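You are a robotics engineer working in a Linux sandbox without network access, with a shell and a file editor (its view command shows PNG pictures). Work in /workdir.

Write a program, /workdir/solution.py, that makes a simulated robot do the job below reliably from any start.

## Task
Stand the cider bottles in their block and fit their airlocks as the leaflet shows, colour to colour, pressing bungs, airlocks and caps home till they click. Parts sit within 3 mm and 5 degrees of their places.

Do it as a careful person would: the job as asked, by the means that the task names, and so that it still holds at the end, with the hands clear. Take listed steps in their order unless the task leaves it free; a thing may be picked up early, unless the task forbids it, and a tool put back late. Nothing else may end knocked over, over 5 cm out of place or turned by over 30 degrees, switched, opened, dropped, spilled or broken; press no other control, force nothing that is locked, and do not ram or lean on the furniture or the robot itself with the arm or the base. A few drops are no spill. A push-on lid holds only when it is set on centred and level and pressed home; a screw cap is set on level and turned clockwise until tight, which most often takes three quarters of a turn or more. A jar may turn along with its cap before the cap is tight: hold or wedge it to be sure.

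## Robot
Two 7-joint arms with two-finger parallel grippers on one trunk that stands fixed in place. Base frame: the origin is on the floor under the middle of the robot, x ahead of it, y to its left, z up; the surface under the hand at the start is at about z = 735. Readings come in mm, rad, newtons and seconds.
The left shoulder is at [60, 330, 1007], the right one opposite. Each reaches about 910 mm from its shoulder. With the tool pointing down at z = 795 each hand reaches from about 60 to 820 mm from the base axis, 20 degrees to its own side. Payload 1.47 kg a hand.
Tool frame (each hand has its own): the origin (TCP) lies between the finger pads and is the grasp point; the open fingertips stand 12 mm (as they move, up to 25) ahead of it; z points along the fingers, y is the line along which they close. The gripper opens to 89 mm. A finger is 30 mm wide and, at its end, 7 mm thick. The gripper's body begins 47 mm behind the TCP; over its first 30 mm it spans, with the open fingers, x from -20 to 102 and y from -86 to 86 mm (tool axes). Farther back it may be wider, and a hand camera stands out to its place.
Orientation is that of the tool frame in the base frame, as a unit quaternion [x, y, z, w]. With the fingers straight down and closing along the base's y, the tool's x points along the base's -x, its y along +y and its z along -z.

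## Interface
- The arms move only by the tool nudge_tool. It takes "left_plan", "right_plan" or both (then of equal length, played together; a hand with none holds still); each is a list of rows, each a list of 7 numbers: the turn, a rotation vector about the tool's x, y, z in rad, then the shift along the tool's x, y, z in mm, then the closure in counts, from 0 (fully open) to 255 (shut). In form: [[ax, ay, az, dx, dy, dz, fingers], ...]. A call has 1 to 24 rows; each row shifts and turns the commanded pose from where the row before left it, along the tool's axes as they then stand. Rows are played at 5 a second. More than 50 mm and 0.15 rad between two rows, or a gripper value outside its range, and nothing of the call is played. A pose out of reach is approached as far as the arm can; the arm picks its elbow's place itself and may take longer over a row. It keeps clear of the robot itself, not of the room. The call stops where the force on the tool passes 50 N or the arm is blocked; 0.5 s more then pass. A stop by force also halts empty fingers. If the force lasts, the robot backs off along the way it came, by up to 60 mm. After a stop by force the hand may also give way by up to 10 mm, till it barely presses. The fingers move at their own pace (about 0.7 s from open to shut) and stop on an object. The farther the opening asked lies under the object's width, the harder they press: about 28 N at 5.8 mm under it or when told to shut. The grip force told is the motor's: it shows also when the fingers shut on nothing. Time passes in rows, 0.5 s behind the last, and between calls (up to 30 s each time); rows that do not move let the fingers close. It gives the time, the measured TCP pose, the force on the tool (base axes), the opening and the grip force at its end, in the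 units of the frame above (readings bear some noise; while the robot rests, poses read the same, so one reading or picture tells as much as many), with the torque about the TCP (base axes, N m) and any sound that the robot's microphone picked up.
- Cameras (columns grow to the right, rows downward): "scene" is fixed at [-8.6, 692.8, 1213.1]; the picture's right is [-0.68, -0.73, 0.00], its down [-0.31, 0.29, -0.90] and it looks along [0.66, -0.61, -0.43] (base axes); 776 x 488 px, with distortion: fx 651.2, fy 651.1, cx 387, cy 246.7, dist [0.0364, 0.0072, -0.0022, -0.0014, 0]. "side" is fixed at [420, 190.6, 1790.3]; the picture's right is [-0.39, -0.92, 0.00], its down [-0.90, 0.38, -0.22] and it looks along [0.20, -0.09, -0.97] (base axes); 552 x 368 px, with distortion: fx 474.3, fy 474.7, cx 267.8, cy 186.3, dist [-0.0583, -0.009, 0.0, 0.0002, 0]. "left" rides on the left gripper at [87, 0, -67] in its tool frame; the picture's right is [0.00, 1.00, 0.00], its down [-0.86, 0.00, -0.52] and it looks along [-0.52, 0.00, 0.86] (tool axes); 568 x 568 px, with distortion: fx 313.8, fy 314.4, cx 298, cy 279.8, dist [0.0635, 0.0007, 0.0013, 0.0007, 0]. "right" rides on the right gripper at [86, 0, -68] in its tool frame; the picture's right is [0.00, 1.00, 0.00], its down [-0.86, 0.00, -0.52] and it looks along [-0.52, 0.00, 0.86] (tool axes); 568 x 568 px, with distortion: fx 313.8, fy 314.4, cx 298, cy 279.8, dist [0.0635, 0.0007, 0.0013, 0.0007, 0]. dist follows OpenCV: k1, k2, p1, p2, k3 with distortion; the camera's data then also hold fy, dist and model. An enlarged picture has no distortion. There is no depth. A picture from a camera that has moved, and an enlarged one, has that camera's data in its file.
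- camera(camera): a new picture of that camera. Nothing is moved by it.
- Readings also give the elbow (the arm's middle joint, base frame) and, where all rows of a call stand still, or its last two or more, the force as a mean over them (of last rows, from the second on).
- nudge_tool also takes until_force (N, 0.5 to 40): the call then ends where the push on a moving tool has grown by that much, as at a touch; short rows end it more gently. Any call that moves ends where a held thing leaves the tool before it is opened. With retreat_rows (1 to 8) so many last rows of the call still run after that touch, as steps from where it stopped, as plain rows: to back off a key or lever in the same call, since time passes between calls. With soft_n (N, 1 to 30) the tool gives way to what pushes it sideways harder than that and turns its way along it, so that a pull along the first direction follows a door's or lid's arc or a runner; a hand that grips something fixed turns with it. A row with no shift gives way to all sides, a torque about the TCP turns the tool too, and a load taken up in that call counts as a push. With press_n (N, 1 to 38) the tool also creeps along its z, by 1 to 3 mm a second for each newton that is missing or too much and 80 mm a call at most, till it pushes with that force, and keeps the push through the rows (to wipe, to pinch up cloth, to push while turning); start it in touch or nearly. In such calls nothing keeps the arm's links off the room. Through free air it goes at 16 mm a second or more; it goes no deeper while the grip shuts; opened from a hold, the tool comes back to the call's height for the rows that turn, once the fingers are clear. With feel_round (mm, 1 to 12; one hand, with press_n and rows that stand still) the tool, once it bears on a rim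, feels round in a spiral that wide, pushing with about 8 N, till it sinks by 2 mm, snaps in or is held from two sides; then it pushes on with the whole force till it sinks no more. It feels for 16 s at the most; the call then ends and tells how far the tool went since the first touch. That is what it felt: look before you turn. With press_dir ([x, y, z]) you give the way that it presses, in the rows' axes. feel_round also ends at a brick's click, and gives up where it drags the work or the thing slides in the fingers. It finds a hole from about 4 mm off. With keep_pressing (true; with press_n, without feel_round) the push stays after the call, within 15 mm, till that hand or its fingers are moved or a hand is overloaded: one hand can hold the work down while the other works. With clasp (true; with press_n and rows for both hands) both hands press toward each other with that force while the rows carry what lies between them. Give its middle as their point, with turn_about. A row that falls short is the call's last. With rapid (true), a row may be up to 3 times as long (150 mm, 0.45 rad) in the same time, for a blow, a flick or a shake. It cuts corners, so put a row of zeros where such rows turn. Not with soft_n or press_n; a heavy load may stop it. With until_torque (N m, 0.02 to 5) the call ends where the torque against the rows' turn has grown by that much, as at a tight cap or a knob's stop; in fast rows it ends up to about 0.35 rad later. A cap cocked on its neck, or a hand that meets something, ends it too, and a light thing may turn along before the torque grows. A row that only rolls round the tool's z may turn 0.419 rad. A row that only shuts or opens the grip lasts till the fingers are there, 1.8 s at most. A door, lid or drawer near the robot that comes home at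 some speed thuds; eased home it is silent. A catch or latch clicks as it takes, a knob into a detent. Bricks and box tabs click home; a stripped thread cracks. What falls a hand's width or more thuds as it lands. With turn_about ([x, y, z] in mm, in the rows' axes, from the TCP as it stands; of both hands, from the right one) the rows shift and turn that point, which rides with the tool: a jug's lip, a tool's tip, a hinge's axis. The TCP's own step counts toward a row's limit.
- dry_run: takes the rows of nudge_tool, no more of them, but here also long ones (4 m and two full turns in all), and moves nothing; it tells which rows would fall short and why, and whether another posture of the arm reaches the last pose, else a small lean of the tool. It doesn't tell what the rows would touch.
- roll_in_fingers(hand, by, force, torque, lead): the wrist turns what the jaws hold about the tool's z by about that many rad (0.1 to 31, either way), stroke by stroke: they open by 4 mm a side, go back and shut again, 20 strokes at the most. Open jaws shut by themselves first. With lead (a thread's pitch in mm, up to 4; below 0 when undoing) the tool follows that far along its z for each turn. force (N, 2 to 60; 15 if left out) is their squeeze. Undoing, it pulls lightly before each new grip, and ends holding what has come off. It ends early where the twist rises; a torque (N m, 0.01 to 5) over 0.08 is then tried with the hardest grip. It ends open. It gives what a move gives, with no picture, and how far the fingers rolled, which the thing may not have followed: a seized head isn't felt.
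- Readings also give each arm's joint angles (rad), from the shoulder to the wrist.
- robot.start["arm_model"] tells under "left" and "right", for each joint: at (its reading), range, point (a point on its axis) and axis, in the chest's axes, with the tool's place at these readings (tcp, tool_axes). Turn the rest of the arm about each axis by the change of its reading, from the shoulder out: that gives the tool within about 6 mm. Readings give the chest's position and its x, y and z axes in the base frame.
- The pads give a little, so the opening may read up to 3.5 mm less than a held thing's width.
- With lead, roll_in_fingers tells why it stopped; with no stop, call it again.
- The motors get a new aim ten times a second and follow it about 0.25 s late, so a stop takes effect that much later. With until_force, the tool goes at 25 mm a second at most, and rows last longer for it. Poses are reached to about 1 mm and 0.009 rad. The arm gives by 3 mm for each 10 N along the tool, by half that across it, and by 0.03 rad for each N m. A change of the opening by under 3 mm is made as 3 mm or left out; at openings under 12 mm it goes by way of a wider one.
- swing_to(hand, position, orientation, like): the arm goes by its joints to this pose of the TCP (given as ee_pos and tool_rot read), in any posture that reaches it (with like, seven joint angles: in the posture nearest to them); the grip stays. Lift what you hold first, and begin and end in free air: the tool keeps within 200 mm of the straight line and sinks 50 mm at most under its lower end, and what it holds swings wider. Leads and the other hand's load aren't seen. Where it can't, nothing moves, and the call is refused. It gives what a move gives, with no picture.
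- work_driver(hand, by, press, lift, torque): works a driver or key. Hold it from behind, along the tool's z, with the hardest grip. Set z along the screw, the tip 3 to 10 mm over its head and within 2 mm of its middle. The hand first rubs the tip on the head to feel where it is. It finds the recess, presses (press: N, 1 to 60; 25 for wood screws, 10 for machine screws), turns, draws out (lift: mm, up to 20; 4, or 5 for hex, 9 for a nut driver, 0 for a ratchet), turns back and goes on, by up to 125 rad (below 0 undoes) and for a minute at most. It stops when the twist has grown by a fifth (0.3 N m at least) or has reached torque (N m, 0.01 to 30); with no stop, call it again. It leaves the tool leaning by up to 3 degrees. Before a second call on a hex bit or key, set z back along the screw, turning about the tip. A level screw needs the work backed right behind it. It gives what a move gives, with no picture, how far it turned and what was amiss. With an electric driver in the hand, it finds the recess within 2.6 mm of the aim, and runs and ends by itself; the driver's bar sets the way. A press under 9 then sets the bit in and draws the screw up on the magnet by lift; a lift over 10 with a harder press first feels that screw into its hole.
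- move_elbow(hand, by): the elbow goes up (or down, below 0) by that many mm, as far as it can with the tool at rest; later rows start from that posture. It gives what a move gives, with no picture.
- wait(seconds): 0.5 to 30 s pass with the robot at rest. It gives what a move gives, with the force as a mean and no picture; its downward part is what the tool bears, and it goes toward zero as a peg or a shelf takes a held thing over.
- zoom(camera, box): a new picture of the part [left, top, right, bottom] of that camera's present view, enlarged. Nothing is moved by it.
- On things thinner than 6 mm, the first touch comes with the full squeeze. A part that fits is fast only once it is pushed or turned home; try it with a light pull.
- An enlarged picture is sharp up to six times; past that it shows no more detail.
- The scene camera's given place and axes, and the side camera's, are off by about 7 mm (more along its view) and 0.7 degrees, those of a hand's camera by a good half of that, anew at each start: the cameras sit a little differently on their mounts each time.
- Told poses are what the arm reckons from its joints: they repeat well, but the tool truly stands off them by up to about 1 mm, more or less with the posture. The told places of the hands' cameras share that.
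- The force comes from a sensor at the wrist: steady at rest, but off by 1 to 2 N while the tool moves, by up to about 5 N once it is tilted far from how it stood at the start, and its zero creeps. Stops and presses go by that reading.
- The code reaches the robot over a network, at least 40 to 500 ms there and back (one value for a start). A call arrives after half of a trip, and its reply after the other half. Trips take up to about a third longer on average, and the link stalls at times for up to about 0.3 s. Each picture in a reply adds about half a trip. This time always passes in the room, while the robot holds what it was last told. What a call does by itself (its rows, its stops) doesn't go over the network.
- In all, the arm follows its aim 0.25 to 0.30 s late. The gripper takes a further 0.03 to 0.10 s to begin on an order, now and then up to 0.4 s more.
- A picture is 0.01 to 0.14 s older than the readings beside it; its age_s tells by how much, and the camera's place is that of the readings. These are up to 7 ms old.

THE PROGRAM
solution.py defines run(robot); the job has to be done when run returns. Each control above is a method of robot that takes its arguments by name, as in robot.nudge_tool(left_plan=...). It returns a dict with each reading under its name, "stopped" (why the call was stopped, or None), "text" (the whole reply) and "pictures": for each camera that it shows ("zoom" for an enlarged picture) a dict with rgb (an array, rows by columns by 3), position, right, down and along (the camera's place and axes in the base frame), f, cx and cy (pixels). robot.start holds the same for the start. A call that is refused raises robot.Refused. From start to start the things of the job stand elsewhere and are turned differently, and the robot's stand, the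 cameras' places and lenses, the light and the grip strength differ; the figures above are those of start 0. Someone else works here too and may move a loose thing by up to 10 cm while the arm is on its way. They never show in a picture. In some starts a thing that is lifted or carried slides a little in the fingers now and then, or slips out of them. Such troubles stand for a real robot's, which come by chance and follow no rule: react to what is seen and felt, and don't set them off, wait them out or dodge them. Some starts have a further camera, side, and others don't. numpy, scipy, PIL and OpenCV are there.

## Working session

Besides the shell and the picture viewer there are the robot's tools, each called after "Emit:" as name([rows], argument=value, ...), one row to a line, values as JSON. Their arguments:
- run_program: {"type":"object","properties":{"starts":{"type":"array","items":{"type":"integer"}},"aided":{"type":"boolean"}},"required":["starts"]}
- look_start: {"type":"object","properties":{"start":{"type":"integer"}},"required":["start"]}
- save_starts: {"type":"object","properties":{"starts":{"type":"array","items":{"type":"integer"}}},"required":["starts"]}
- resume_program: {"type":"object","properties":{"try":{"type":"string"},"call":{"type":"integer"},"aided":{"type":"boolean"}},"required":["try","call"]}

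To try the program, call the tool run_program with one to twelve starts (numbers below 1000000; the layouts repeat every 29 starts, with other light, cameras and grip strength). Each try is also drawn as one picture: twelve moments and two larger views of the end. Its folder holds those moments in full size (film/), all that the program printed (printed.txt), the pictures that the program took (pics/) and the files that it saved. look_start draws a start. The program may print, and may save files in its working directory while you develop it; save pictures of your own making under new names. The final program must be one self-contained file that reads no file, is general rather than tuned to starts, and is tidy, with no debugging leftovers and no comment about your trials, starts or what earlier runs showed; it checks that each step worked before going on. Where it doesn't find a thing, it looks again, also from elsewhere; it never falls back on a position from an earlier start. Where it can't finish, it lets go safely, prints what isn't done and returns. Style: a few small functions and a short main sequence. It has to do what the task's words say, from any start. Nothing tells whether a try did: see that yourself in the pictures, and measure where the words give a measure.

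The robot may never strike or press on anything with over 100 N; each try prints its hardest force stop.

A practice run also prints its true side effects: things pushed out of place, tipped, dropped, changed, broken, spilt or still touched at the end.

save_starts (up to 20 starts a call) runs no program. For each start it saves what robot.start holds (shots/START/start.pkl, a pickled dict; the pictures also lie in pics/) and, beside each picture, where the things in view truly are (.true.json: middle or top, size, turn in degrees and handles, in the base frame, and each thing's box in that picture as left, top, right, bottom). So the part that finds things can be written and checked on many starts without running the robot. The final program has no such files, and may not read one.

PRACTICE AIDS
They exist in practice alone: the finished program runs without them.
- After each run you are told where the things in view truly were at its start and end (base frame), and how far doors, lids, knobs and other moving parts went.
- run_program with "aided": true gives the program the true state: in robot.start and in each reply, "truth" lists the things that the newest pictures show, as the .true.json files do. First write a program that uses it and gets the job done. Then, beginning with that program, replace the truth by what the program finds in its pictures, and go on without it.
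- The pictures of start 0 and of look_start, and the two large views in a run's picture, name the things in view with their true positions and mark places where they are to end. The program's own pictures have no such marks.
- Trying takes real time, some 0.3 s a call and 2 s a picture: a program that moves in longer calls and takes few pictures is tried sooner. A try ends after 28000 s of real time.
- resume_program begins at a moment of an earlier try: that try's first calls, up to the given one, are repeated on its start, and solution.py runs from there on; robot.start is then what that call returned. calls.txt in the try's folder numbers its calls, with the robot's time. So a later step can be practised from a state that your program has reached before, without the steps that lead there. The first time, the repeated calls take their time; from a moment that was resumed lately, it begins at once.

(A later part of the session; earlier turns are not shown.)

```bash
cd /workdir && cat src/g_bench.py src/h_job.py; cat dev/hook.py; cat dev/lg.sh
```

```text
# ---------------------------------------------------------------- the bench

COLOURS = ('red', 'green')
# The leaflet's steps: each part, what takes it, that thing's height and the depth to which the part goes in.
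STEPS = {'bottle': ('block', 46, 34), 'bung': ('bottle', 150, 16), 'airlock': ('bung', 30, 20),
         'float': ('airlock', 75, 41), 'cap': ('airlock', 75, 9)}
FLOAT_FALL = 19
SOUGHT = [('bottle', 'red'), ('bottle', 'green'), ('holder', ''), ('holder', ''),
          *itertools.product(('airlock', 'cap', 'bung'), COLOURS), ('float', ''), ('float', '')]


class Bench:
    """What is known of the table: the block, the parts fitted on it, the loose things and the leaflet."""

    def __init__(self, arms):
        self.arms, self.block, self.doubted = arms, None, None
        self.fitted, self.unclicked = {}, []
        self.others = [Thing('clutter', '', frame((300, 0, TABLE)))]

    @property
    def things(self):
        return [thing for thing in (self.block, *self.fitted.values(), *self.others) if thing]

    def stack(self, colour):
        return [part for (_, side), part in self.fitted.items() if side == colour]

    def socket(self, kind, colour):
        return self.fitted.get((STEPS[kind][0], colour), self.block)

    def mouth(self, kind, colour):
        """The middle of the opening that takes this part."""
        hole = HOLES[colour] if kind == 'bottle' else 0
        return apply(self.socket(kind, colour).pose, hole + STEPS[kind][1] * UP)

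    def seat(self, kind, colour):
        return frame(self.mouth(kind, colour) - STEPS[kind][2] * UP)

    def release(self, kind, colour):
        """Where the hand lets go of the part: a float falls the last of the way."""
        return shifted(self.seat(kind, colour), FLOAT_FALL * (kind == 'float') * UP)

    def loose(self, kind, colour):
        """The part for this side; of the floats, the nearer one."""
        parts = [part for part in self.others if part.kind == kind and part.colour in (colour, '')]
        if not parts:
            raise Trouble(f'no {colour} {kind} is to be seen')
        return min(parts, key=lambda part: norm(part.middle - self.mouth(kind, colour)))

    def enter(self, part, colour):
        """Books the part as fitted, though in doubt till it has been seen there."""
        part.pose = self.seat(part.kind, colour)
        self.others.remove(part)
        self.doubted = part.kind, colour
        self.fitted[self.doubted] = part

    def survey(self):
        """Finds everything anew, with a second round of views if something is missing."""
        views = []
        for lookouts in (LOOKOUTS, MORE_LOOKOUTS):
            views += [view for arm in self.arms for view in tour(arm, lookouts, self.things)]
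            if self.read([view.copy() for view in views]):
                break
        if not self.block:
            raise Trouble('the block is not to be seen')

    def read(self, views):
        """Takes the things' poses from the views; tells whether all were found."""
        block, leaflet = find('block', '', views, []), find_leaflet(views)
        if not block:
            return False
        for part in self.fitted.values():
            part.pose = block.pose @ inv(self.block.pose) @ part.pose
        self.block, self.others = block, [leaflet] if leaflet else []
        for thing in self.things:
            explain(thing, views)
        missing = list(SOUGHT)
        for part in self.fitted.values():
            missing.remove((part.kind, part.colour))
        for kind, colour in list(missing):
            thing = find(kind, colour, views, self.things)
            if thing:
                missing.remove((kind, colour))
                self.others.append(thing)
                explain(thing, views)
        if self.doubted:
            part = self.fitted[self.doubted]
            fallen = find(part.kind, part.colour, views, self.things)
            if fallen:
                del self.fitted[self.doubted]
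                self.others.append(fallen)
            self.doubted = None
        return leaflet and not missing
# ---------------------------------------------------------------- handling parts

TRIES = 6
FORCES = (20, 28, 38)
# The parts that click, with the opening at which the fingertips bear on their tops.
TAMP_OPENING = {'bung': 8, 'airlock': 27, 'cap': 10}


def sits_at(pose, seat):
    return norm((pose - seat)[:3, 3]) < 4.5 and angle_between(pose[:3, 2], UP) < 0.07


def let_go(arm, things=()):
    arm.open_to(max(opening_at(arm.pose, arm.load, things), arm.width + min(SLACKS)))
    arm.load = None
    arm.slide(arm.aim @ BACK)


def set_down(arm, things):
    """Lowers the load straight down till it bears, and lets go."""
    part = arm.load
    if arm.width > 5:
        arm.slide(lowered(part, arm.load_pose, TABLE - 6) @ arm.grasp, step=3, until_force=4)
    part.pose = lowered(part, arm.load_pose, TABLE)
    let_go(arm, things)


def close_on(arm, part, grasp, things):
    """Goes the last of the way to the part, makes sure that it is still there and shuts the fingers."""
    arm.slide(part.pose @ grasp @ BACK)
    if not arm.slide(part.pose @ grasp, until_force=8):
        raise Trouble(f'the hand met something on its way to the {part}')
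    locate(arm, part, things, table_play(part, 1))
    if norm((arm.pose - part.pose @ grasp)[:2, 3]) > 3:
        arm.slide(part.pose @ grasp, step=3, until_force=8)
    error, opening = inv(arm.pose) @ part.pose @ grasp, arm.width
    arm.open_to(0)
    if arm.width < 5:
        arm.open_to(opening)
        raise Trouble(f'the fingers missed the {part}')
    arm.load, arm.grasp = part, grasp @ inv(frame(error[:3, 3] * (1, 0, 1), turn_of(error) * (0, 1, 0)))


def pick(move, part, things):
    """Takes hold of the part and lifts it; gives False if a close look shows it the other way round."""
    arm, part.pose = move.arm, move.tool @ inv(move.grasp)
    park(arm.other, things)
    arm.open_to(opening_at(move.tool, part, things))
    arm.shunned.append(move.tool)
    travel(arm, move.tool @ BACK, things, move.joints)
    if not inspect(arm, part, things):
        return False
    try:
        close_on(arm, part, move.grasp, things)
        arm.slide(shifted(arm.aim, LIFT))
        check_grip(arm)
    except Trouble:
        set_down(arm, things) if arm.load else arm.slide(move.tool @ BACK)
        raise
    arm.shunned.pop()
    return True


def best_reach(arm, poses, things, supports=()):
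    """The easiest of these poses for the load, spun as suits the arm, and the arm's posture there."""
    move = cheapest(Reaches(arm, arm.load, shifted(pose, 3 * UP), things, supports, arm.grasp[None]).best()
                    for pose in poses)
    if move.cost == np.inf:
        raise Trouble(f'the {arm.load} cannot be set down as it is held')
    return shifted(move.tool, -3 * UP) @ inv(arm.grasp), move.joints


def line_up(arm, pose, height, joints, things):
    """Brings the load this high over the pose, with a last look at how it is held."""
    travel(arm, shifted(pose @ arm.grasp, LIFT), things, joints)
    arm.slide(shifted(pose @ arm.grasp, height * UP))
    check_grip(arm)
    arm.slide(shifted(pose @ arm.grasp, height * UP), step=5)


def put_down(arm, poses, things):
    pose, joints = best_reach(arm, poses, things)
    line_up(arm, pose, 10, joints, things)
    set_down(arm, things)


def vantage(arm, tool, joints, mouth, things):
    """A pose and posture near these from which the camera sees the mouth past the hand and its load."""
    eye, poses = arm.camera.mount[:3, 3], [shifted(tool, LIFT)]
    pitches = (0,) if arm.load.kind == 'bottle' else (0, -0.3, 0.3, -0.6, 0.6)
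    for pitch, angle, distance in itertools.product(pitches, (0.05, 0.2, 0.35, 0.5), (180, 230, 280, 340)):
        turned = tool @ frame(turn=(0, pitch, 0))
        target = apply(turned, eye + distance * np.array([-np.sin(angle), 0, np.cos(angle)]))
        poses.append(shifted(turned, mouth - target))
    poses = np.array(poses)
    postures, reached = arm.chain.approach(poses, np.tile(joints, (len(poses), 1)))
    balls = arm.balls(postures, poses)
    others = [thing for thing in things if thing is not arm.load]
    usable = reached & (gap(others, balls) > 15) & (table_gap(balls) > 15) & (room_gap(balls, arm.other) > 10)
    rim = mouth + lathe((2, PINCH[arm.load.kind].width / 2 + 8))
    merits = -0.1 * norm(postures - joints, axis=1)
    for index, pose in enumerate(poses):
        lines = sight_lines(apply(pose, eye), rim)
        seen = np.all([thing.distance(lines).min(1) > 1 for thing in (arm.load.at(pose @ inv(arm.grasp)), *others)], 0)
        sight = apply(pose, eye) - mouth
        merits[index] += 2 * seen.mean() + 0.6 * unit(sight)[2] - 0.002 * norm(sight)
    best = np.argmax(np.where(usable, merits, -np.inf))
    return poses[best], postures[best]


def push_down(arm, force, **options):
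    """Pushes straight down with this force; gives the reply."""
    reply = arm.play([np.zeros(6)] * 8, press_n=force, press_dir=(-arm.pose[2, :3]).tolist(), **options)
    arm.aim = arm.pose
    return reply


def press(arm, forces):
    """Presses ever harder; tells whether there was a click."""
    height = arm.pose[2, 3]
    for force in forces:
        reply = push_down(arm, force, soft_n=2)
        if 'snap' in (reply.get('heard') or ''):
            return True
        if reply['stopped'] or arm.pose[2, 3] < height - 8:
            break
    return False


def tamp(arms, part, things):
    """Presses a part that sits in its socket home with the fingertips; tells whether it clicked."""
    opening = TAMP_OPENING[part.kind]
    touches = np.array([tool_pose((part.height + 3.5) * UP, 0, tilt)
                        @ frame((12.3 * np.sign(tilt), 0, 3.5 - fingertip(opening)))
                        for tilt in np.radians(range(-60, 61, 15))])
    move = cheapest(Reaches(arm, part, part.pose, things, grasps=touches).best() for arm in arms)
    if move.cost == np.inf:
        raise Trouble(f'no hand can get at the top of the {part}')
    arm, touch = move.arm, inv(part.pose) @ move.tool
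    park(arm.other, things)
    arm.open_to(opening)
    travel(arm, shifted(move.tool, LIFT), things, move.joints)
    locate(arm, part, things, (2, 2, 1, 0, 0, 0))
    arm.slide(shifted(part.pose @ touch, 25 * UP))
    clicked = not arm.slide(shifted(part.pose @ touch, -6 * UP), step=3, until_force=4) and press(arm, FORCES)
    arm.slide(shifted(arm.aim, LIFT))
    return clicked


def aim_at_socket(arm, colour, bench):
    """Looks at the load's socket and lines the load up over it; gives the pose at which to let go."""
    kind, things = arm.load.kind, bench.things
    pose, joints = best_reach(arm, [bench.release(kind, colour)], things, bench.stack(colour))
    lookout, posture = vantage(arm, pose @ arm.grasp, joints, bench.mouth(kind, colour), things)
    travel(arm, lookout, things, posture)
    spread, radius = ((4, 4, 0.7, 0, 0, 0.02), 110) if kind == 'bottle' else ((4, 4, 0.7, 0.012, 0.012, 0), 45)
    locate(arm, bench.socket(kind, colour), things, spread, bench.mouth(kind, colour), radius)
    pose[:3, 3] = bench.release(kind, colour)[:3, 3]
    line_up(arm, pose, bench.mouth(kind, colour)[2] - pose[2, 3] + 10, joints, things)
    return pose


def insert(arm, colour, bench):
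    """Brings the load into its socket, by sight and then also by feel; tells whether it clicked."""
    kind = arm.load.kind
    for attempt in range(3):
        pose = aim_at_socket(arm, colour, bench)
        arm.slide(shifted(pose @ arm.grasp, (0 if kind == 'float' else -6) * UP), step=3, until_force=4)
        if attempt and kind != 'float' and arm.load_pose[2, 3] > pose[2, 3] + 4.5:
            push_down(arm, 10, feel_round=4)
        if arm.width > 5 and arm.load_pose[2, 3] < pose[2, 3] + 4.5:
            if kind not in TAMP_OPENING:
                return False
            if press(arm, FORCES[:1]):
                return True
            check_grip(arm)
            if sits_at(arm.load_pose, pose):
                return press(arm, FORCES[1:])
        arm.slide(shifted(pose @ arm.grasp, LIFT))
        check_grip(arm)
    raise Trouble(f'the {arm.load} will not go in')


def fetch(kind, colour, bench):
    """Gets a part into a hand that can fit it, by way of better spots on the table where need be."""
    part = bench.loose(kind, colour)
    for _ in range(6):
        move = plan_move(bench.arms, part, bench.release(kind, colour), bench.things, bench.stack(colour))
        if pick(move, part, bench.things):
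            if move.spot is None:
                return move.arm
            put_down(move.arm, [move.spot], bench.things)
    raise Trouble(f'the {part} cannot be brought into a useful grip')


def fit(kind, colour, bench):
    """Fits one part, sees that it sits in its place and presses it till it has clicked."""
    if (kind, colour) not in bench.fitted:
        arm = fetch(kind, colour, bench)
        part = arm.load
        if not insert(arm, colour, bench) and kind in TAMP_OPENING:
            bench.unclicked.append(part)
        let_go(arm)
        bench.enter(part, colour)
        locate(arm, part, [], (2, 2, 0.7, 0, 0, 0))
        bench.doubted = None
    part = bench.fitted[kind, colour]
    if part in bench.unclicked and tamp(bench.arms, part, bench.things):
        bench.unclicked.remove(part)


def make_room(kind, bench):
    """Moves loose parts aside that would be hard to get at once the parts of this kind are fitted."""
    coming = [Thing(kind, colour, bench.seat(kind, colour)) for colour in COLOURS]
    for part in [thing for thing in bench.others if thing.kind in STEPS]:
        cost = direct_move(bench.arms, part, part.pose, None, bench.things + coming).cost
        if cost > 5 and cost > direct_move(bench.arms, part, part.pose, None, bench.things).cost + 2:
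            move = relay_move(bench.arms, part, None, bench.things, coming=coming)
            if move.cost < np.inf and pick(move, part, bench.things):
                put_down(move.arm, [move.spot], bench.things)


def free_hands(bench):
    """Puts down whatever a hand still holds: at a free spot or, failing that, where the hand is."""
    for arm in bench.arms:
        if arm.load and arm.width > 5:
            with suppress(Trouble):
                spots = free_spots(arm.load, bench.things)
                put_down(arm, [pose for spot in spots for pose in resting_poses(arm.load, spot)], bench.things)
        if arm.load and arm.width > 5:
            set_down(arm, bench.things)
        arm.load = None


def persist(bench, step, *arguments):
    """Does a step; after trouble, frees the hands, looks at everything again and tries anew."""
    for attempt in range(TRIES):
        try:
            if attempt or not bench.block:
                free_hands(bench)
                bench.survey()
            return step(*arguments, bench)
        except Trouble as trouble:
            print(f'Trouble: {trouble}.')
    raise Trouble('too many tries')


def finish(bench):
    """Takes the hands clear, empty, and tells what is not done."""
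    with suppress(Trouble):
        free_hands(bench)
    for arm in bench.arms:
        with suppress(Trouble):
            park(arm, bench.things)
    for kind, colour in itertools.product(STEPS, COLOURS):
        if (kind, colour) not in bench.fitted:
            print(f'Not done: the {kind} of the {colour} side is not fitted.')
        elif bench.fitted[kind, colour] in bench.unclicked:
            print(f'Not sure: the {colour} {kind} was pressed hard, but no click was heard.')


def run(robot):
    readings = dict(robot.start)
    left, right = Arm(robot, 'left', readings), Arm(robot, 'right', readings)
    left.other, right.other = right, left
    bench = Bench([left, right])
    with suppress(Trouble):
        for kind in STEPS:
            persist(bench, make_room, kind)
            for colour in COLOURS:
                persist(bench, fit, kind, colour)
    finish(bench)
import time,pickle,traceback,builtins
np.set_printoptions(precision=1,suppress=True,linewidth=220)
LOG=open('log.txt','w'); ST={'n':0,'calls':0,'truth':[],'tr':[]}
def log(*a): LOG.write(f"[{ST['calls']}] "+' '.join(map(str,a))+'\n'); LOG.flush()
def print(*a): log('PRINT',*a); ST['tr'].append(' '.join(map(str,a)))
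def overlay(v,items):
    im=np.clip(v.rgb,0,255).astype(np.uint8); im[v.labels==HIDDEN,2]//=2
    for shape,pose in items:
        o=Outline(v,shape,pose,1.0)
        good=(o.strengths*(np.abs(o.offsets)<.4+.6*o.grain)).max(1) if len(o.points) else []
        for p,g in zip(o.pixels,good): cv2.circle(im,tuple(np.round(p*16).astype(int)),18,(0,255,255) if g>.4 else (255,0,255),-1,cv2.LINE_AA,4)
    return im
def tname(t): return {'bottle block':'block','airlock cap':'cap','airlock holder':'holder'}.get(t['name'],'bottle' if 'cider' in t['name'] else t['name'])
def vs_truth(th):
    c=[t for t in ST['truth'] if tname(t)==th.kind]
    if not c: return ''
    t=min(c,key=lambda t:norm(th.middle-t['centre']))
    return f"err{th.middle-t['centre']} tilt{np.degrees(np.arccos(np.clip(th.pose[2,2],-1,1))):.0f}/{t['tilt']:.0f}"
_call=Arm.call
def call(self,control,**k):
    ST['calls']+=1
    r=_call(self,control,**k)
    if r.get('truth'): ST['truth']=r['truth']
    if r.get('pictures'): ST['pic']=list(r['pictures'].values())[0]
    if r.get('heard') or r.get('stopped') or 'press_n' in k: log('   ',self.name[0],{a:b for a,b in k.items() if a in('press_n','until_force','feel_round')},'F',self.read('force'),'w',self.width,'z',self.pose[2,3],r.get('heard') or '',(r.get('stopped') or '')[:90])
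    return r
Arm.call=call
_slide=Arm.slide
def slide(self,target,*a,**k):
    ok=_slide(self,target,*a,**k)
    if not ok and not self.readings['stopped']: log('   SHORT',(self.pose-target)[:3,3],self.joints,self.readings['text'][-260:].replace('\n',' '))
    return ok
Arm.slide=slide
_refine=refine
def refine(thing,views,spread,reaches=(8,3,1.5),pivot=None,shape=None,**k):
    pose,share=_refine(thing,views,spread,reaches,pivot,shape,**k)
    if ST.get('tag'): ST['fits'].append((share,pose,thing.at(thing.pose),views[0],spread,reaches,pivot,shape))
    return pose,share
def note(tag,arm):
    if not ST['fits']: return
    _,_,thing,v,spread,reaches,pivot,shape=ST['fits'][0]
    share,pose=(max(ST['fits'],key=first) if tag=='loc' else min(ST['fits'],key=lambda f:norm(f[1]-arm.load_pose)) if tag=='grip' else ST['fits'][-1])[:2]
    new=thing.at(pose); d=new.middle-thing.middle; r=np.degrees(turn_of(pose@inv(thing.pose)))
    if pivot is not None: d,r=d@pivot[:3,:3],r@pivot[:3,:3]
    n=f"{ST['calls']:03d}_{tag}_{thing.kind}"
    if tag=='bore': log('   bore',thing,f'sh{share:.2f}'); return
    log('  ',tag,thing,'d',d,'r',r,f"sh{share:.2f} n{len(ST['fits'])} w{arm.width}",vs_truth(new))
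    cv2.imwrite(n+'.jpg',overlay(v,[(shape or thing.shape,pose)])[...,::-1])
    pickle.dump(dict(png=cv2.imencode('.png',ST['pic']['rgb'])[1],pic={a:b for a,b in ST['pic'].items() if a!='rgb'},pose=v.pose,hidden=np.packbits(v.labels==HIDDEN),thing=(thing.kind,thing.colour,thing.pose),spread=spread,reaches=reaches,pivot=pivot,shape=shape,result=pose,truth=ST['truth'],tint=arm.camera.tint,width=arm.width,tool=arm.pose),open(n+'.pkl','wb'))
def tagged(f,tag):
    def g(arm,*a,**k):
        ST['tag'],ST['fits']=tag,[]
        try: return f(arm,*a,**k)
        finally: ST['tag']=None; note(tag,arm)
    return g
locate=tagged(locate,'loc'); check_grip=tagged(check_grip,'grip'); is_turned_over=tagged(is_turned_over,'bore')
_pick=pick
def pick(move,part,things):
    G=move.grasp
    log('== pick',part,part.middle,move.arm.name,f'cost {move.cost:.1f} phi {np.degrees(np.arctan2(-G[2,0],-G[2,2])):.0f}','relay' if move.spot is not None else '')
    return _pick(move,part,things)
_insert=insert
def insert(arm,colour,bench):
    ok=_insert(arm,colour,bench); log('   inserted',arm.load,'rel seat',(arm.load_pose-bench.seat(arm.load.kind,colour))[:3,3],'w',arm.width,f"t {time.time()-ST['w0']:.0f}"); return ok
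_let_go=let_go
def let_go(arm,*a):
    log('   let_go',arm.load,'at',arm.load_pose[:3,3],f'tilt {np.degrees(np.arccos(np.clip(arm.load_pose[2,2],-1,1))):.1f}'); _let_go(arm,*a)
_tamp=tamp
def tamp(arms,part,things): log('== tamp',part); return _tamp(arms,part,things)
_read=Bench.read
def read(self,views):
    ST['n']+=1; raw=[v.copy() for v in views]; ok=_read(self,views)
    log('survey',len(views),bool(ok),'; '.join(f'{t} {t.middle.round()}' for t in self.things if t.kind!='clutter'))
    for a in self.arms: log('   cal',a.camera.correction[:3,3],np.degrees(turn_of(a.camera.correction))*10,'mount',a.camera.mount[:3,3])
    ims=[overlay(v,[(t.shape,t.pose) for t in self.things if t.kind not in('leaflet','clutter')]) for v in raw[-8:]]; ims+=[ims[0]*0]*(8-len(ims))
    cv2.imwrite(f"{ST['calls']:03d}_survey.jpg",np.vstack([np.hstack(ims[:4]),np.hstack(ims[4:])])[...,::-1])
    pickle.dump([dict(v.__dict__,rgb=cv2.imencode('.png',v.rgb.round().astype(np.uint8))[1],labels=cv2.imencode('.png',v.labels)[1]) for v in raw],open(f"{ST['calls']:03d}_survey.pkl",'wb'))
    return ok
Bench.read=read
MODEL={'left': {'at': [1.44531, -0.72396, -0.81524, 2.13209, -0.50213, 1.55718, -2.35969], 'range': [[-3.05433, 3.05433], [-2.02458, 2.05949], [-3.05433, 3.05433], [-0.05236, 3.15905], [-3.05433, 3.05433], [-1.65806, 3.10669], [-3.05433, 3.05433]], 'point': [[60.0, 330.0, 0.0], [60.0, 330.0, 0.0], [35.7, 522.6, 219.5], [77.0, 500.6, 243.3], [347.2, 285.3, 306.4], [347.2, 285.3, 306.4], [401.0, 231.7, 209.3]], 'axis': [[0.0, 0.0, -1.0], [0.9921, 0.1252, 0.0], [0.0829, -0.6572, -0.7492], [0.612, 0.6268, -0.4822], [-0.71, 0.7041, 0.0142], [0.7042, 0.71, -0.001], [0.0011, 0.0003, 1.0]], 'slides': [False, False, False, False, False, False, False], 'tcp': [400.8, 231.7, 59.5], 'tool_axes': [[-1.0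, -0.0006, 0.0011], [-0.0006, 1.0, -0.0003], [-0.0011, -0.0003, -1.0]]}, 'right': {'at': [0.79447, -0.24435, -0.12147, 2.03296, -0.03037, 1.35036, -2.45882], 'range': [[-3.05433, 3.05433], [-2.02458, 2.05949], [-3.05433, 3.05433], [-0.05236, 3.15905], [-3.05433, 3.05433], [-1.65806, 3.10669], [-3.05433, 3.05433]], 'point': [[60.0, -330.0, 0.0], [60.0, -330.0, 0.0], [10.3, -380.6, 284.3], [50.3, -349.0, 296.9], [324.1, -129.1, 298.0], [324.1, -129.1, 298.0], [383.2, -81.1, 201.0]], 'axis': [[0.0, 0.0, 1.0], [-0.7135, 0.7007, 0.0], [-0.1695, -0.1726, 0.9703], [-0.6259, 0.7794, 0.0293], [0.757, 0.6161, -0.2177], [-0.6313, 0.7756, -0.0003], [0.001, 0.0004, -1.0]], 'slides': [False, False, False, False, False, False, False], 'tcp': [383.3, -81.0, 51.2], 'tool_axes': [[-1.0, -0.0004, -0.001], [-0.0004, 1.0, 0.0004], [0.001, 0.0004, -1.0]]}}
_run=run
def run(robot):
    if 'left' not in robot.start.get('pictures',{}):
        robot.start.setdefault('arm_model',MODEL); robot.start['pictures']={h:robot.camera(camera=h)['pictures'][h] for h in('left','right')}
    t0=time.process_time(); w0=ST['w0']=time.time()
    try: _run(robot)
    except Exception: log(traceback.format_exc()); builtins.print('CRASH',traceback.format_exc()[-300:])
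    log('cpu',round(time.process_time()-t0),'wall',round(time.time()-w0))
    builtins.print('calls',ST['calls'],'|'.join(ST['tr'])[:400])
#!/bin/bash
# compact log view: lg.sh RUN FROM TO
awk -F'[][]' -v a=${2:-0} -v b=${3:-9999} '$2>=a && $2<=b' /workdir/runs/$1/log.txt | sed -e 's/stopped in row \([0-9]*\).*changed by.*/row\1/' -e 's/r \[-\?0\. \+-\?0\. \+-\?0\.\] //' -e 's/r \[ *-\?0\. \+-\?0\. \+-\?0\. *\] //' -e "s/{'until_force': 4}/uf4/" -e "s/{'press_n': \([0-9]*\)}/P\1/" -e 's/  */ /g' | cut -c1-${W:-170}
```

Emit:
run_program(starts=[1,2,4,6,7,8,10,11], aided=true)

```text
start 1: the program ran to its end; ended at 755 s after 472 calls; force stops 0; side effects: none; picture: runs/018_start1/film.png
truly, at the start (base frame, mm): bottle block middle [714.0, 157.0, 758.0], turned -94.0 degrees; apple cider bottle middle [595.0, 261.0, 810.0], turned -131.0 degrees; float middle [466.0, 231.0, 752.0], turned -108.0 degrees; pear cider bottle middle [821.0, -21.0, 810.0], turned -79.0 degrees; float middle [484.0, 147.0, 752.0], turned 8.0 degrees; bung middle [533.0, 377.0, 750.0], turned 53.0 degrees; airlock middle [624.0, 579.0, 753.0], turned 8.0 degrees; airlock cap middle [821.0, 485.0, 741.0], turned 0.0 degrees; bung middle [593.0, 70.0, 750.0], turned 22.0 degrees; airlock middle [581.0, 136.0, 753.0], turned -27.0 degrees; airlock cap middle [503.0, -54.0, 741.0], turned 16.0 degrees; airlock holder middle [694.0, 440.0, 748.0], turned -90.0 degrees; airlock holder middle [694.0, -160.0, 748.0], turned -90.0 degrees
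truly, at the end (base frame, mm): bottle block middle [714.0, 157.0, 758.0], turned -94.0 degrees; apple cider bottle middle [724.0, 211.0, 822.0], turned -145.0 degrees; float middle [724.0, 212.0, 942.0], turned 147.0 degrees; pear cider bottle middle [717.0, 100.0, 822.0], turned -63.0 degrees; float middle [717.0, 103.0, 942.0], turned -134.0 degrees; bung middle [724.0, 211.0, 896.0], turned 163.0 degrees; airlock middle [724.0, 211.0, 928.0], turned 114.0 degrees; airlock cap middle [724.0, 211.0, 963.0], turned -16.0 degrees; bung middle [717.0, 100.0, 896.0], turned -28.0 degrees; airlock middle [717.0, 100.0, 928.0], turned -97.0 degrees; airlock cap middle [717.0, 100.0, 963.0], turned 22.0 degrees
calls 472 Trouble: the float is not properly in the hand.|Trouble: the left arm was stopped on its way.|Trouble: the green cap is not where it was expected.|Trouble: the green cap is not properly in the hand.

start 2: the program ran to its end; ended at 670 s after 331 calls; force stops 0; side effects: none; picture: runs/018_start2/film.png
truly, at the start (base frame, mm): bottle block middle [675.0, 71.0, 758.0], turned 12.0 degrees; apple cider bottle middle [646.0, 233.0, 810.0], turned 62.0 degrees; float middle [496.0, 231.0, 752.0], turned -71.0 degrees; pear cider bottle middle [516.0, -133.0, 810.0], turned 3.0 degrees; float middle [740.0, -187.0, 752.0], turned 35.0 degrees; bung middle [411.0, 108.0, 750.0], turned 1.0 degrees; airlock middle [434.0, 302.0, 753.0], turned -106.0 degrees; airlock cap middle [660.0, 495.0, 741.0], turned -118.0 degrees; bung middle [512.0, -224.0, 750.0], turned -126.0 degrees; airlock middle [510.0, 95.0, 753.0], turned 86.0 degrees; airlock cap middle [847.0, -301.0, 741.0], turned 64.0 degrees; airlock holder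 middle [644.0, -210.0, 748.0], turned -90.0 degrees; airlock holder middle [644.0, 390.0, 748.0], turned -90.0 degrees
truly, at the end (base frame, mm): bottle block middle [675.0, 71.0, 758.0], turned 12.0 degrees; apple cider bottle middle [458.0, -82.0, 764.0], turned -47.0 degrees; float middle [496.0, 231.0, 752.0], turned -71.0 degrees; pear cider bottle middle [728.0, 89.0, 822.0], turned 45.0 degrees; float middle [740.0, -187.0, 752.0], turned 35.0 degrees; bung middle [519.0, -120.0, 750.0], turned -24.0 degrees; airlock middle [434.0, 302.0, 753.0], turned -106.0 degrees; airlock cap middle [660.0, 495.0, 741.0], turned -118.0 degrees; bung middle [512.0, -224.0, 750.0], turned -126.0 degrees; airlock middle [510.0, 95.0, 753.0], turned 86.0 degrees; airlock cap middle [847.0, -301.0, 741.0], turned 64.0 degrees
calls 331 Trouble: the red bung is not where it was expected.|Trouble: the red bung cannot be made out in the hand.|Trouble: the red bottle is not where it was expected.|Trouble: the red bottle is not where it was expected.|Trouble: the red bottle is not where it was expected.|Trouble: the red bottle is not where it was expected.|Not done: the bung of the red side is not fitted.|Not done: the bung of the gr

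start 4: the program ran to its end; ended at 437 s after 295 calls; force stops 0; side effects: none; picture: runs/018_start4/film.png
truly, at the start (base frame, mm): bottle block middle [468.0, 83.0, 758.0], turned 175.0 degrees; apple cider bottle middle [768.0, 372.0, 810.0], turned 34.0 degrees; float middle [768.0, 3.0, 752.0], turned 23.0 degrees; pear cider bottle middle [775.0, -173.0, 810.0], turned -106.0 degrees; float middle [698.0, 53.0, 752.0], turned 88.0 degrees; bung middle [443.0, 244.0, 750.0], turned 80.0 degrees; airlock middle [603.0, 254.0, 753.0], turned -116.0 degrees; airlock cap middle [686.0, -37.0, 741.0], turned 10.0 degrees; bung middle [514.0, -117.0, 750.0], turned 113.0 degrees; airlock middle [691.0, -354.0, 753.0], turned 52.0 degrees; airlock cap middle [411.0, -222.0, 741.0], turned -23.0 degrees; airlock holder middle [644.0, 340.0, 748.0], turned -90.0 degrees; airlock holder middle [644.0, -260.0, 748.0], turned -90.0 degrees
truly, at the end (base frame, mm): bottle block middle [469.0, 83.0, 758.0], turned 175.0 degrees; apple cider bottle middle [523.0, 73.0, 822.0], turned 3.0 degrees; float middle [413.0, 84.0, 942.0], turned 11.0 degrees; pear cider bottle middle [414.0, 83.0, 822.0], turned 132.0 degrees; float middle [523.0, 74.0, 942.0], turned -46.0 degrees; bung middle [523.0, 73.0, 896.0], turned -13.0 degrees; airlock middle [523.0, 73.0, 928.0], turned 53.0 degrees; airlock cap middle [523.0, 73.0, 963.0], turned 69.0 degrees; bung middle [414.0, 83.0, 896.0], turned 93.0 degrees; airlock middle [414.0, 83.0, 928.0], turned -119.0 degrees; airlock cap middle [414.0, 83.0, 963.0], turned 156.0 degrees
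calls 295

start 6: the program ran to its end; ended at 503 s after 328 calls; force stops 0; side effects: none; picture: runs/018_start6/film.png
truly, at the start (base frame, mm): bottle block middle [681.0, 104.0, 758.0], turned 144.0 degrees; apple cider bottle middle [484.0, 39.0, 810.0], turned -128.0 degrees; float middle [505.0, 180.0, 752.0], turned -177.0 degrees; pear cider bottle middle [705.0, -92.0, 810.0], turned -50.0 degrees; float middle [539.0, -410.0, 752.0], turned 87.0 degrees; bung middle [737.0, 367.0, 750.0], turned 29.0 degrees; airlock middle [487.0, 353.0, 753.0], turned -111.0 degrees; airlock cap middle [586.0, -60.0, 741.0], turned 53.0 degrees; bung middle [404.0, -41.0, 750.0], turned 149.0 degrees; airlock middle [662.0, -195.0, 753.0], turned 162.0 degrees; airlock cap middle [368.0, -121.0, 741.0], turned -47.0 degrees; airlock holder middle [644.0, 290.0, 748.0], turned -90.0 degrees
truly, at the end (base frame, mm): bottle block middle [681.0, 104.0, 758.0], turned 144.0 degrees; apple cider bottle middle [724.0, 66.0, 822.0], turned -114.0 degrees; float middle [724.0, 65.0, 942.0], turned -100.0 degrees; pear cider bottle middle [633.0, 133.0, 822.0], turned -153.0 degrees; float middle [631.0, 135.0, 942.0], turned -158.0 degrees; bung middle [724.0, 66.0, 896.0], turned -51.0 degrees; airlock middle [724.0, 66.0, 928.0], turned -143.0 degrees; airlock cap middle [724.0, 66.0, 963.0], turned -22.0 degrees; bung middle [633.0, 133.0, 896.0], turned 74.0 degrees; airlock middle [633.0, 133.0, 928.0], turned -135.0 degrees; airlock cap middle [633.0, 133.0, 963.0], turned 176.0 degrees
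calls 328

start 7: the program ran to its end; ended at 636 s after 416 calls; force stops 0; side effects: none; picture: runs/018_start7/film.png
truly, at the start (base frame, mm): bottle block middle [697.0, 152.0, 758.0], turned -179.0 degrees; apple cider bottle middle [683.0, 284.0, 810.0], turned 68.0 degrees; float middle [474.0, 215.0, 752.0], turned -80.0 degrees; pear cider bottle middle [455.0, -128.0, 810.0], turned 40.0 degrees; float middle [495.0, -18.0, 752.0], turned -155.0 degrees; bung middle [787.0, 363.0, 750.0], turned -166.0 degrees; airlock middle [523.0, 72.0, 753.0], turned -160.0 degrees; airlock cap middle [736.0, 498.0, 741.0], turned -24.0 degrees; bung middle [731.0, -43.0, 750.0], turned -18.0 degrees; airlock middle [673.0, 12.0, 753.0], turned 175.0 degrees; airlock cap middle [689.0, -309.0, 741.0], turned -153.0 degrees; airlock holder middle [644.0, 390.0, 748.0], turned -90.0 degrees; airlock holder middle [644.0, -210.0, 748.0], turned -90.0 degrees
truly, at the end (base frame, mm): bottle block middle [698.0, 152.0, 758.0], turned -179.0 degrees; apple cider bottle middle [753.0, 149.0, 822.0], turned 53.0 degrees; float middle [754.0, 149.0, 942.0], turned 23.0 degrees; pear cider bottle middle [643.0, 145.0, 822.0], turned 56.0 degrees; float middle [642.0, 146.0, 942.0], turned -2.0 degrees; bung middle [753.0, 149.0, 896.0], turned 177.0 degrees; airlock middle [753.0, 149.0, 928.0], turned 10.0 degrees; airlock cap middle [753.0, 149.0, 963.0], turned -128.0 degrees; bung middle [643.0, 145.0, 896.0], turned 19.0 degrees; airlock middle [643.0, 145.0, 928.0], turned -150.0 degrees; airlock cap middle [643.0, 145.0, 963.0], turned -2.0 degrees
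calls 416 Trouble: the left arm was stopped on its way.|Trouble: the float is not where it was expected.|Trouble: the green cap is not properly in the hand.

start 8: the program ran to its end; ended at 933 s after 536 calls; force stops 1, the hardest at 50 N; side effects: none; picture: runs/018_start8/film.png
truly, at the start (base frame, mm): bottle block middle [688.0, 35.0, 758.0], turned -153.0 degrees; apple cider bottle middle [661.0, 203.0, 810.0], turned -71.0 degrees; float middle [559.0, 414.0, 752.0], turned 103.0 degrees; pear cider bottle middle [766.0, -271.0, 810.0], turned -111.0 degrees; float middle [842.0, -142.0, 752.0], turned -7.0 degrees; bung middle [548.0, 174.0, 750.0], turned 25.0 degrees; airlock middle [763.0, 356.0, 753.0], turned -55.0 degrees; airlock cap middle [333.0, 192.0, 741.0], turned -38.0 degrees; bung middle [510.0, -80.0, 750.0], turned -37.0 degrees; airlock middle [492.0, -210.0, 753.0], turned -6.0 degrees; airlock cap middle [430.0, 71.0, 741.0], turned -33.0 degrees; airlock holder middle [644.0, 340.0, 748.0], turned -90.0 degrees; airlock holder middle [644.0, -260.0, 748.0], turned -90.0 degrees
truly, at the end (base frame, mm): bottle block middle [688.0, 35.0, 758.0], turned -153.0 degrees; apple cider bottle middle [743.0, 54.0, 822.0], turned -71.0 degrees; float middle [641.0, 5.0, 942.0], turned -17.0 degrees; pear cider bottle middle [642.0, 4.0, 822.0], turned -144.0 degrees; float middle [742.0, 54.0, 942.0], turned -8.0 degrees; bung middle [743.0, 54.0, 896.0], turned 116.0 degrees; airlock middle [743.0, 54.0, 928.0], turned 75.0 degrees; airlock cap middle [743.0, 54.0, 963.0], turned 100.0 degrees; bung middle [642.0, 4.0, 896.0], turned 7.0 degrees; airlock middle [642.0, 4.0, 928.0], turned -154.0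 degrees; airlock cap middle [642.0, 4.0, 963.0], turned 8.0 degrees
calls 536 Trouble: the green airlock is not properly in the hand.|Trouble: the right arm was stopped on its way.|Trouble: the green cap is not where it was expected.|Trouble: the green cap is not where it was expected.

start 10: the program ran to its end; ended at 762 s after 395 calls; force stops 0; side effects: none; picture: runs/018_start10/film.png
truly, at the start (base frame, mm): bottle block middle [506.0, 46.0, 758.0], turned -171.0 degrees; apple cider bottle middle [568.0, 193.0, 810.0], turned -56.0 degrees; float middle [676.0, 501.0, 752.0], turned -86.0 degrees; pear cider bottle middle [543.0, -156.0, 810.0], turned 130.0 degrees; float middle [677.0, 64.0, 752.0], turned 147.0 degrees; bung middle [730.0, 543.0, 750.0], turned -80.0 degrees; airlock middle [680.0, 336.0, 753.0], turned -119.0 degrees; airlock cap middle [669.0, 242.0, 741.0], turned 122.0 degrees; bung middle [760.0, 51.0, 750.0], turned -64.0 degrees; airlock middle [775.0, 131.0, 753.0], turned 148.0 degrees; airlock cap middle [739.0, -278.0, 741.0], turned -173.0 degrees
truly, at the end (base frame, mm): bottle block middle [506.0, 46.0, 758.0], turned -171.0 degrees; apple cider bottle middle [562.0, 49.0, 822.0], turned 124.0 degrees; float middle [452.0, 30.0, 942.0], turned -175.0 degrees; pear cider bottle middle [452.0, 30.0, 822.0], turned 25.0 degrees; float middle [562.0, 50.0, 942.0], turned 116.0 degrees; bung middle [562.0, 49.0, 896.0], turned -108.0 degrees; airlock middle [562.0, 49.0, 928.0], turned 151.0 degrees; airlock cap middle [562.0, 49.0, 963.0], turned -117.0 degrees; bung middle [452.0, 30.0, 896.0], turned -77.0 degrees; airlock middle [452.0, 30.0, 928.0], turned 161.0 degrees;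 airlock cap middle [452.0, 30.0, 963.0], turned 101.0 degrees
calls 395 Trouble: the green bung is not where it was expected.

start 11: the program ran to its end; ended at 517 s after 304 calls; force stops 0; side effects: none; picture: runs/018_start11/film.png
truly, at the start (base frame, mm): bottle block middle [491.0, 43.0, 758.0], turned 154.0 degrees; apple cider bottle middle [866.0, 46.0, 810.0], turned -115.0 degrees; float middle [731.0, 89.0, 752.0], turned 124.0 degrees; pear cider bottle middle [588.0, -110.0, 810.0], turned 158.0 degrees; float middle [746.0, -122.0, 752.0], turned 21.0 degrees; bung middle [815.0, 182.0, 750.0], turned -140.0 degrees; airlock middle [590.0, 362.0, 753.0], turned 131.0 degrees; airlock cap middle [751.0, 154.0, 741.0], turned 120.0 degrees; bung middle [723.0, -64.0, 750.0], turned -154.0 degrees; airlock middle [584.0, -254.0, 753.0], turned 126.0 degrees; airlock cap middle [663.0, 80.0, 741.0], turned 151.0 degrees; airlock holder middle [744.0, 340.0, 748.0], turned -90.0 degrees
truly, at the end (base frame, mm): bottle block middle [491.0, 43.0, 758.0], turned 154.0 degrees; apple cider bottle middle [540.0, 13.0, 822.0], turned 170.0 degrees; float middle [540.0, 13.0, 942.0], turned 128.0 degrees; pear cider bottle middle [439.0, 62.0, 822.0], turned 23.0 degrees; float middle [438.0, 62.0, 942.0], turned 114.0 degrees; bung middle [540.0, 13.0, 896.0], turned 131.0 degrees; airlock middle [540.0, 13.0, 928.0], turned 58.0 degrees; airlock cap middle [540.0, 13.0, 963.0], turned 45.0 degrees; bung middle [439.0, 62.0, 896.0], turned -64.0 degrees; airlock middle [439.0, 62.0, 928.0], turned 129.0 degrees; airlock cap middle [439.0, 62.0, 963.0], turned 90.0 degrees
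calls 304
```

```bash
cd /workdir && W=260 dev/lg.sh 018_start2 0 400
```

```text
[32] survey 8 True block [676. 73. 758.]; leaflet [852. 68. 868.]; red bottle [646. 233. 810.]; green bottle [ 516. -132. 810.]; holder [ 645. -208. 748.]; holder [644. 391. 748.]; red airlock [435. 302. 752.]; green airlock [511. 96. 752.]; red cap [661. 496.
[32] cal [ 2.5 -0. 9.1] [-0.5 3. -0.8] mount [ 87.3 -0. -67. ]
[32] cal [ 1.3 -2.9 -1.9] [-0.6 -1.2 0.7] mount [ 86.2 0. -67.7]
[32] == pick red bottle [646.4 233.3 810.1] left cost 0.4 phi -0 
[39] loc red bottle d [ 0.8 -0.2 0.5] sh0.61 n1 w36.7 err[1.2 0.1 0.6] tilt0/0
[42] loc red bottle d [ 0. -0.1 -0.2] sh0.58 n1 w36.7 err[1.2 0. 0.4] tilt0/0
[45] grip red bottle d [-0.2 1.1 0.5] r [ 0. -0.1 0. ] sh0.57 n5 w26.8 err[1.7 0.3 0.3] tilt0/0
[50] loc block d [-0. -1.2 0.4] r [0. 0. 0.2] sh0.66 n1 w26.5 err[0.7 0.7 0.5] tilt0/0
[53] grip red bottle d [ 0.6 -1.9 7. ] r [ 0.1 -0.3 0.3] sh0.56 n5 w26.5 err[0.4 0.6 0.7] tilt0/0
[55] l uf4 F [ 0.1 -0.2 -2. ] w 26.5 z 910.3 row17
[55] inserted red bottle rel seat [ 1.1 -0.7 -0. ] w 26.5 t 278
[55] let_go red bottle at [620.8 65.2 747.3] tilt 0.1
[58] loc red bottle d [ 1. -0.8 0.2] sh0.47 n1 w37.3 err[0.7 0.1 0.7] tilt0/0
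[58] == pick green bottle [ 516.3 -132. 810.1] left cost 0.5 phi -15 
[61] loc green bottle d [ 0. -0.7 0.4] sh0.52 n1 w37.3 err[0.4 0.3 0.5] tilt0/0
[64] loc green bottle d [0.2 0.3 0.2] sh0.52 n1 w37.3 err[0.6 0.6 0.7] tilt0/0
[67] grip green bottle d [ 0.8 -0.5 -0.2] r [-0.1 0.4 -0.1] sh0.54 n5 w26.8 err[0.2 0.5 0.8] tilt0/1
[72] loc block d [-0.1 -0.1 -0.1] r [ 0. 0. -0.1] sh0.69 n1 w26.5 err[0.6 0.6 0.4] tilt0/0
[75] grip green bottle d [-1.7 0.2 6.1] r [ 0.1 -0.3 0. ] sh0.56 n5 w26.5 err[0.3 0.8 1.7] tilt0/0
[77] l uf4 F [ 0.1 -0.4 -3.1] w 26.5 z 908.5 row17
[77] inserted green bottle rel seat [-1.2 0.6 0.7] w 26.5 t 345
[77] let_go green bottle at [728.1 89.2 747.9] tilt 0.2
[80] loc green bottle d [-1.4 0.4 0.7] sh0.57 n1 w37.3 err[-0.1 0. 1.1] tilt0/0
[80] == pick red bung [411.8 108.7 750.1] left cost 0.5 phi -0 
[85] loc red bung d [ 0. -0.8 0.4] sh0.82 n1 w37.3 err[ 0.9 -0. 0.5] tilt0/0
[88] loc red bung d [ 7.6 -7.7 -0. ] sh0.01 n9 w37.3 err[ 31.5 -93.7 1.5] tilt0/90
[89] PRINT Trouble: the red bung is not where it was expected.
[110] survey 8 True block [676. 72. 758.]; red bottle [621. 66. 822.]; green bottle [728. 89. 823.]; leaflet [852. 68. 868.]; holder [ 645. -208. 748.]; holder [644. 390. 748.]; red airlock [434. 302. 752.]; green airlock [511. 95. 752.]; red cap [661. 496. 74
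[110] cal [ 2.5 -0. 9.1] [-0.5 3. -0.8] mount [ 87.3 -0. -67. ]
[110] cal [ 1.3 -2.9 -1.9] [-0.6 -1.2 0.7] mount [ 86.2 0. -67.7]
[110] == pick red bung [387.6 194.2 748. ] right cost 2.5 phi 60 
[113] loc red bung d [-0.2 0.3 1.1] r [ 3.3 -6.4 -1.7] sh0.80 n1 w38.0 err[-0.6 0.5 0.1] tilt90/90
[116] loc red bung d [-0.2 0. 0.4] r [-1.1 -0.6 -0. ] sh0.80 n1 w38.0 err[-0.8 0.5 0.5] tilt90/90
[119] grip red bung d [-0.6 0.2 1.5] r [ 0.2 0.3 -0.3] sh0.83 n5 w21.6 err[-1.3 1. -0.2] tilt91/89
[123] loc red bottle d [-1.7 1.7 0.4] r [ 0.2 -0.3 0. ] sh0.57 n1 w21.6 err[-0.7 2.3 0.8] tilt0/0
[126] grip red bung d [ 2.6 -0.4 -1.8] r [ 0. -2.3 0.2] sh0.69 n5 w25.6 err[-1.7 1.8 -0.2] tilt2/2
[128] r uf4 F [0. 0.4 1.6] w 28.4 z 906.2 row11
[129] r P20 F [-1.7 -0.5 18.3] w 28.4 z 904.7 
[130] grip red bung d [-1. -0.2 0.4] r [0. 1.6 0.1] sh0.39 n5 w28.4 err[-1.7 1.4 -0.2] tilt1/1
[130] PRINT Trouble: the red bung cannot be made out in the hand.
[137] grip red bung d [-0.9 0.9 0.4] r [-0.8 2.1 0.9] sh0.72 n5 w28.8 err[-0.9 0.9 0.3] tilt92/92
[139] r uf4 F [0.7 0.3 0.4] w 28.8 z 772.3 row5
[139] let_go red bung at [ 380.5 -114.7 750.5] tilt 90.0
[165] survey 8 True block [676. 72. 758.]; red bottle [619. 68. 823.]; green bottle [728. 90. 823.]; leaflet [852. 68. 868.]; holder [ 645. -208. 748.]; holder [644. 391. 748.]; red airlock [434. 303. 752.]; green airlock [511. 96. 752.]; red cap [661. 496. 74
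[165] cal [ 2.5 -0. 9.1] [-0.5 3. -0.8] mount [ 87.3 -0. -67. ]
[165] cal [ 1.3 -2.9 -1.9] [-0.6 -1.2 0.7] mount [ 86.2 0. -67.7]
[165] == pick red bung [379.5 -98.8 748.7] right cost 2.2 phi -45 
[169] loc red bung d [-1.1 -0.1 -0.8] r [-2.9 0.4 1.6] sh0.82 n1 w38.0 err[-0.6 1.1 -1.1] tilt90/90
[172] loc red bung d [-0.1 -0.6 0.4] r [-0.7 0.3 0.1] sh0.84 n1 w38.0 err[-0.7 0.5 -0.7] tilt90/90
[175] grip red bung d [-0.1 -0.1 1.1] r [ 0.1 -0.4 -0.1] sh0.66 n5 w21.6 err[-0.5 0.1 -0.9] tilt90/90
[180] loc red bottle d [-10.7 -7.7 0. ] r [ 0.1 -0.2 0. ] sh0.09 n9 w21.6 err[-119.4 -29. 0.8] tilt1/0
[180] PRINT Trouble: the red bottle is not where it was expected.
[186] grip red bung d [-1.6 0.8 -0.9] r [0. 0.5 0. ] sh0.75 n5 w21.6 err[-1.2 1. -0.4] tilt0/1
[188] r uf4 F [0.4 0.4 0.2] w 21.6 z 775.1 row6
[188] let_go red bung at [400.1 79.5 734.2] tilt 0.2
[214] survey 8 True block [676. 72. 758.]; red bottle [619. 68. 823.]; green bottle [728. 89. 823.]; leaflet [850. 74. 868.]; holder [ 645. -208. 748.]; holder [644. 391. 748.]; red airlock [435. 303. 752.]; green airlock [511. 95. 752.]; red cap [661. 496. 74
[214] cal [ 2.5 -0. 9.1] [-0.5 3. -0.8] mount [ 87.3 -0. -67. ]
[214] cal [ 1.3 -2.9 -1.9] [-0.6 -1.2 0.7] mount [ 86.2 0. -67.7]
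[214] == pick red bung [402. 80.1 750.1] left cost 0.5 phi -0 
[220] loc red bung d [ 1.4 -0.1 0.5] sh0.82 n1 w38.0 err[1.4 1. 0.6] tilt0/0
[223] loc red bung d [ 0.1 -0.5 -0.1] sh0.84 n1 w38.0 err[1.5 0.6 0.5] tilt0/0
[226] grip red bung d [-0.4 0.6 -0.4] r [0.2 0.2 0. ] sh0.80 n5 w21.2 err[ 1.3 0.6 -0.1] tilt0/1
[230] loc red bottle d [ 5.9 -4.6 0. ] r [-0.1 -0.1 -0. ] sh0.12 n9 w20.3 err[-102.8 -25.8 0.8] tilt0/0
[230] PRINT Trouble: the red bottle is not where it was expected.
[233] grip red bung d [ 1.3 -1.1 -3.6] r [ 0.1 -0.7 0. ] sh0.67 n5 w20.3 err[0.7 0.2 1.2] tilt1/1
[235] l uf4 F [ 0. -0.3 0.9] w 20.3 z 774.6 row6
[235] let_go red bung at [ 519.8 -120.4 735.9] tilt 0.2
[259] survey 8 True block [676. 72. 758.]; red bottle [619. 68. 823.]; green bottle [728. 90. 823.]; leaflet [852. 68. 868.]; holder [ 645. -208. 748.]; holder [644. 391. 748.]; red airlock [434. 302. 752.]; green airlock [511. 96. 752.]; red cap [661. 496. 74
[259] cal [ 2.5 -0. 9.1] [-0.5 3. -0.8] mount [ 87.3 -0. -67. ]
[259] cal [ 1.3 -2.9 -1.9] [-0.6 -1.2 0.7] mount [ 86.2 0. -67.7]
[259] == pick red bung [ 519.8 -119.3 750.1] right cost 0.6 phi -15 
[263] loc red bung d [-1.4 -0.8 0.7] sh0.76 n1 w38.0 err[-0.6 0.9 0.8] tilt0/0
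[266] loc red bung d [-0.1 -0.3 -0. ] sh0.74 n1 w38.0 err[-0.7 0.6 0.8] tilt0/0
[269] grip red bung d [-0.3 0.2 0.6] r [-0.1 -0.7 -0.5] sh0.66 n5 w21.2 err[-0.5 0.8 0.8] tilt1/0
[273] loc red bottle d [0.8 0.1 0. ] r [-0.1 0. 0. ] sh0.13 n9 w21.2 err[-107.9 -21.1 0.9] tilt0/0
[273] PRINT Trouble: the red bottle is not where it was expected.
[279] grip red bung d [0.2 0.1 0.3] r [ 0. 0.3 -0.6] sh0.78 n5 w21.2 err[-1.6 0.6 0.5] tilt0/1
[281] r uf4 F [ 0.3 0.2 -0.6] w 21.2 z 778.9 row6
[281] let_go red bung at [400. 80.1 735.5] tilt 0.2
[306] survey 8 True block [676. 72. 758.]; red bottle [619. 68. 823.]; green bottle [728. 90. 823.]; leaflet [852. 68. 868.]; holder [ 645. -208. 748.]; holder [644. 391. 748.]; red airlock [434. 303. 752.]; green airlock [511. 96. 752.]; red cap [661. 497. 74
[306] cal [ 2.5 -0. 9.1] [-0.5 3. -0.8] mount [ 87.3 -0. -67. ]
[306] cal [ 1.3 -2.9 -1.9] [-0.6 -1.2 0.7] mount [ 86.2 0. -67.7]
[306] == pick red bung [401. 79.8 750.1] left cost 0.5 phi -0 
[312] loc red bung d [ 1.2 -0. 0.3] sh0.82 n1 w38.0 err[1.2 0.8 0.4] tilt0/0
[315] loc red bung d [ 0.3 -0.2 -0.1] sh0.84 n1 w38.0 err[1.5 0.6 0.3] tilt0/0
[318] grip red bung d [ 1.4 0.3 -0.2] r [-0.1 -0.4 0. ] sh0.73 n5 w20.3 err[1. 0.6 1.4] tilt1/1
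[322] loc red bottle d [10.5 2. 0. ] r [-0.1 0.1 0. ] sh0.14 n9 w20.3 err[-98.2 -19.2 0.8] tilt0/0
[322] PRINT Trouble: the red bottle is not where it was expected.
[325] grip red bung d [-0.3 -0.6 -1. ] r [ 0.3 -0.1 -0. ] sh0.67 n5 w20.3 err[0.5 0.5 1.5] tilt0/0
[327] l uf4 F [ 0. 0.1 -0.1] w 20.3 z 776.8 row6
[327] let_go red bung at [ 519.3 -119.6 735.3] tilt 0.1
[331] PRINT Not done: the bung of the red side is not fitted.
[331] PRINT Not done: the bung of the green side is not fitted.
[331] PRINT Not done: the airlock of the red side is not fitted.
[331] PRINT Not done: the airlock of the green side is not fitted.
[331] PRINT Not done: the float of the red side is not fitted.
[331] PRINT Not done: the float of the green side is not fitted.
[331] PRINT Not done: the cap of the red side is not fitted.
[331] PRINT Not done: the cap of the green side is not fitted.
[331] cpu 205 wall 1273
```

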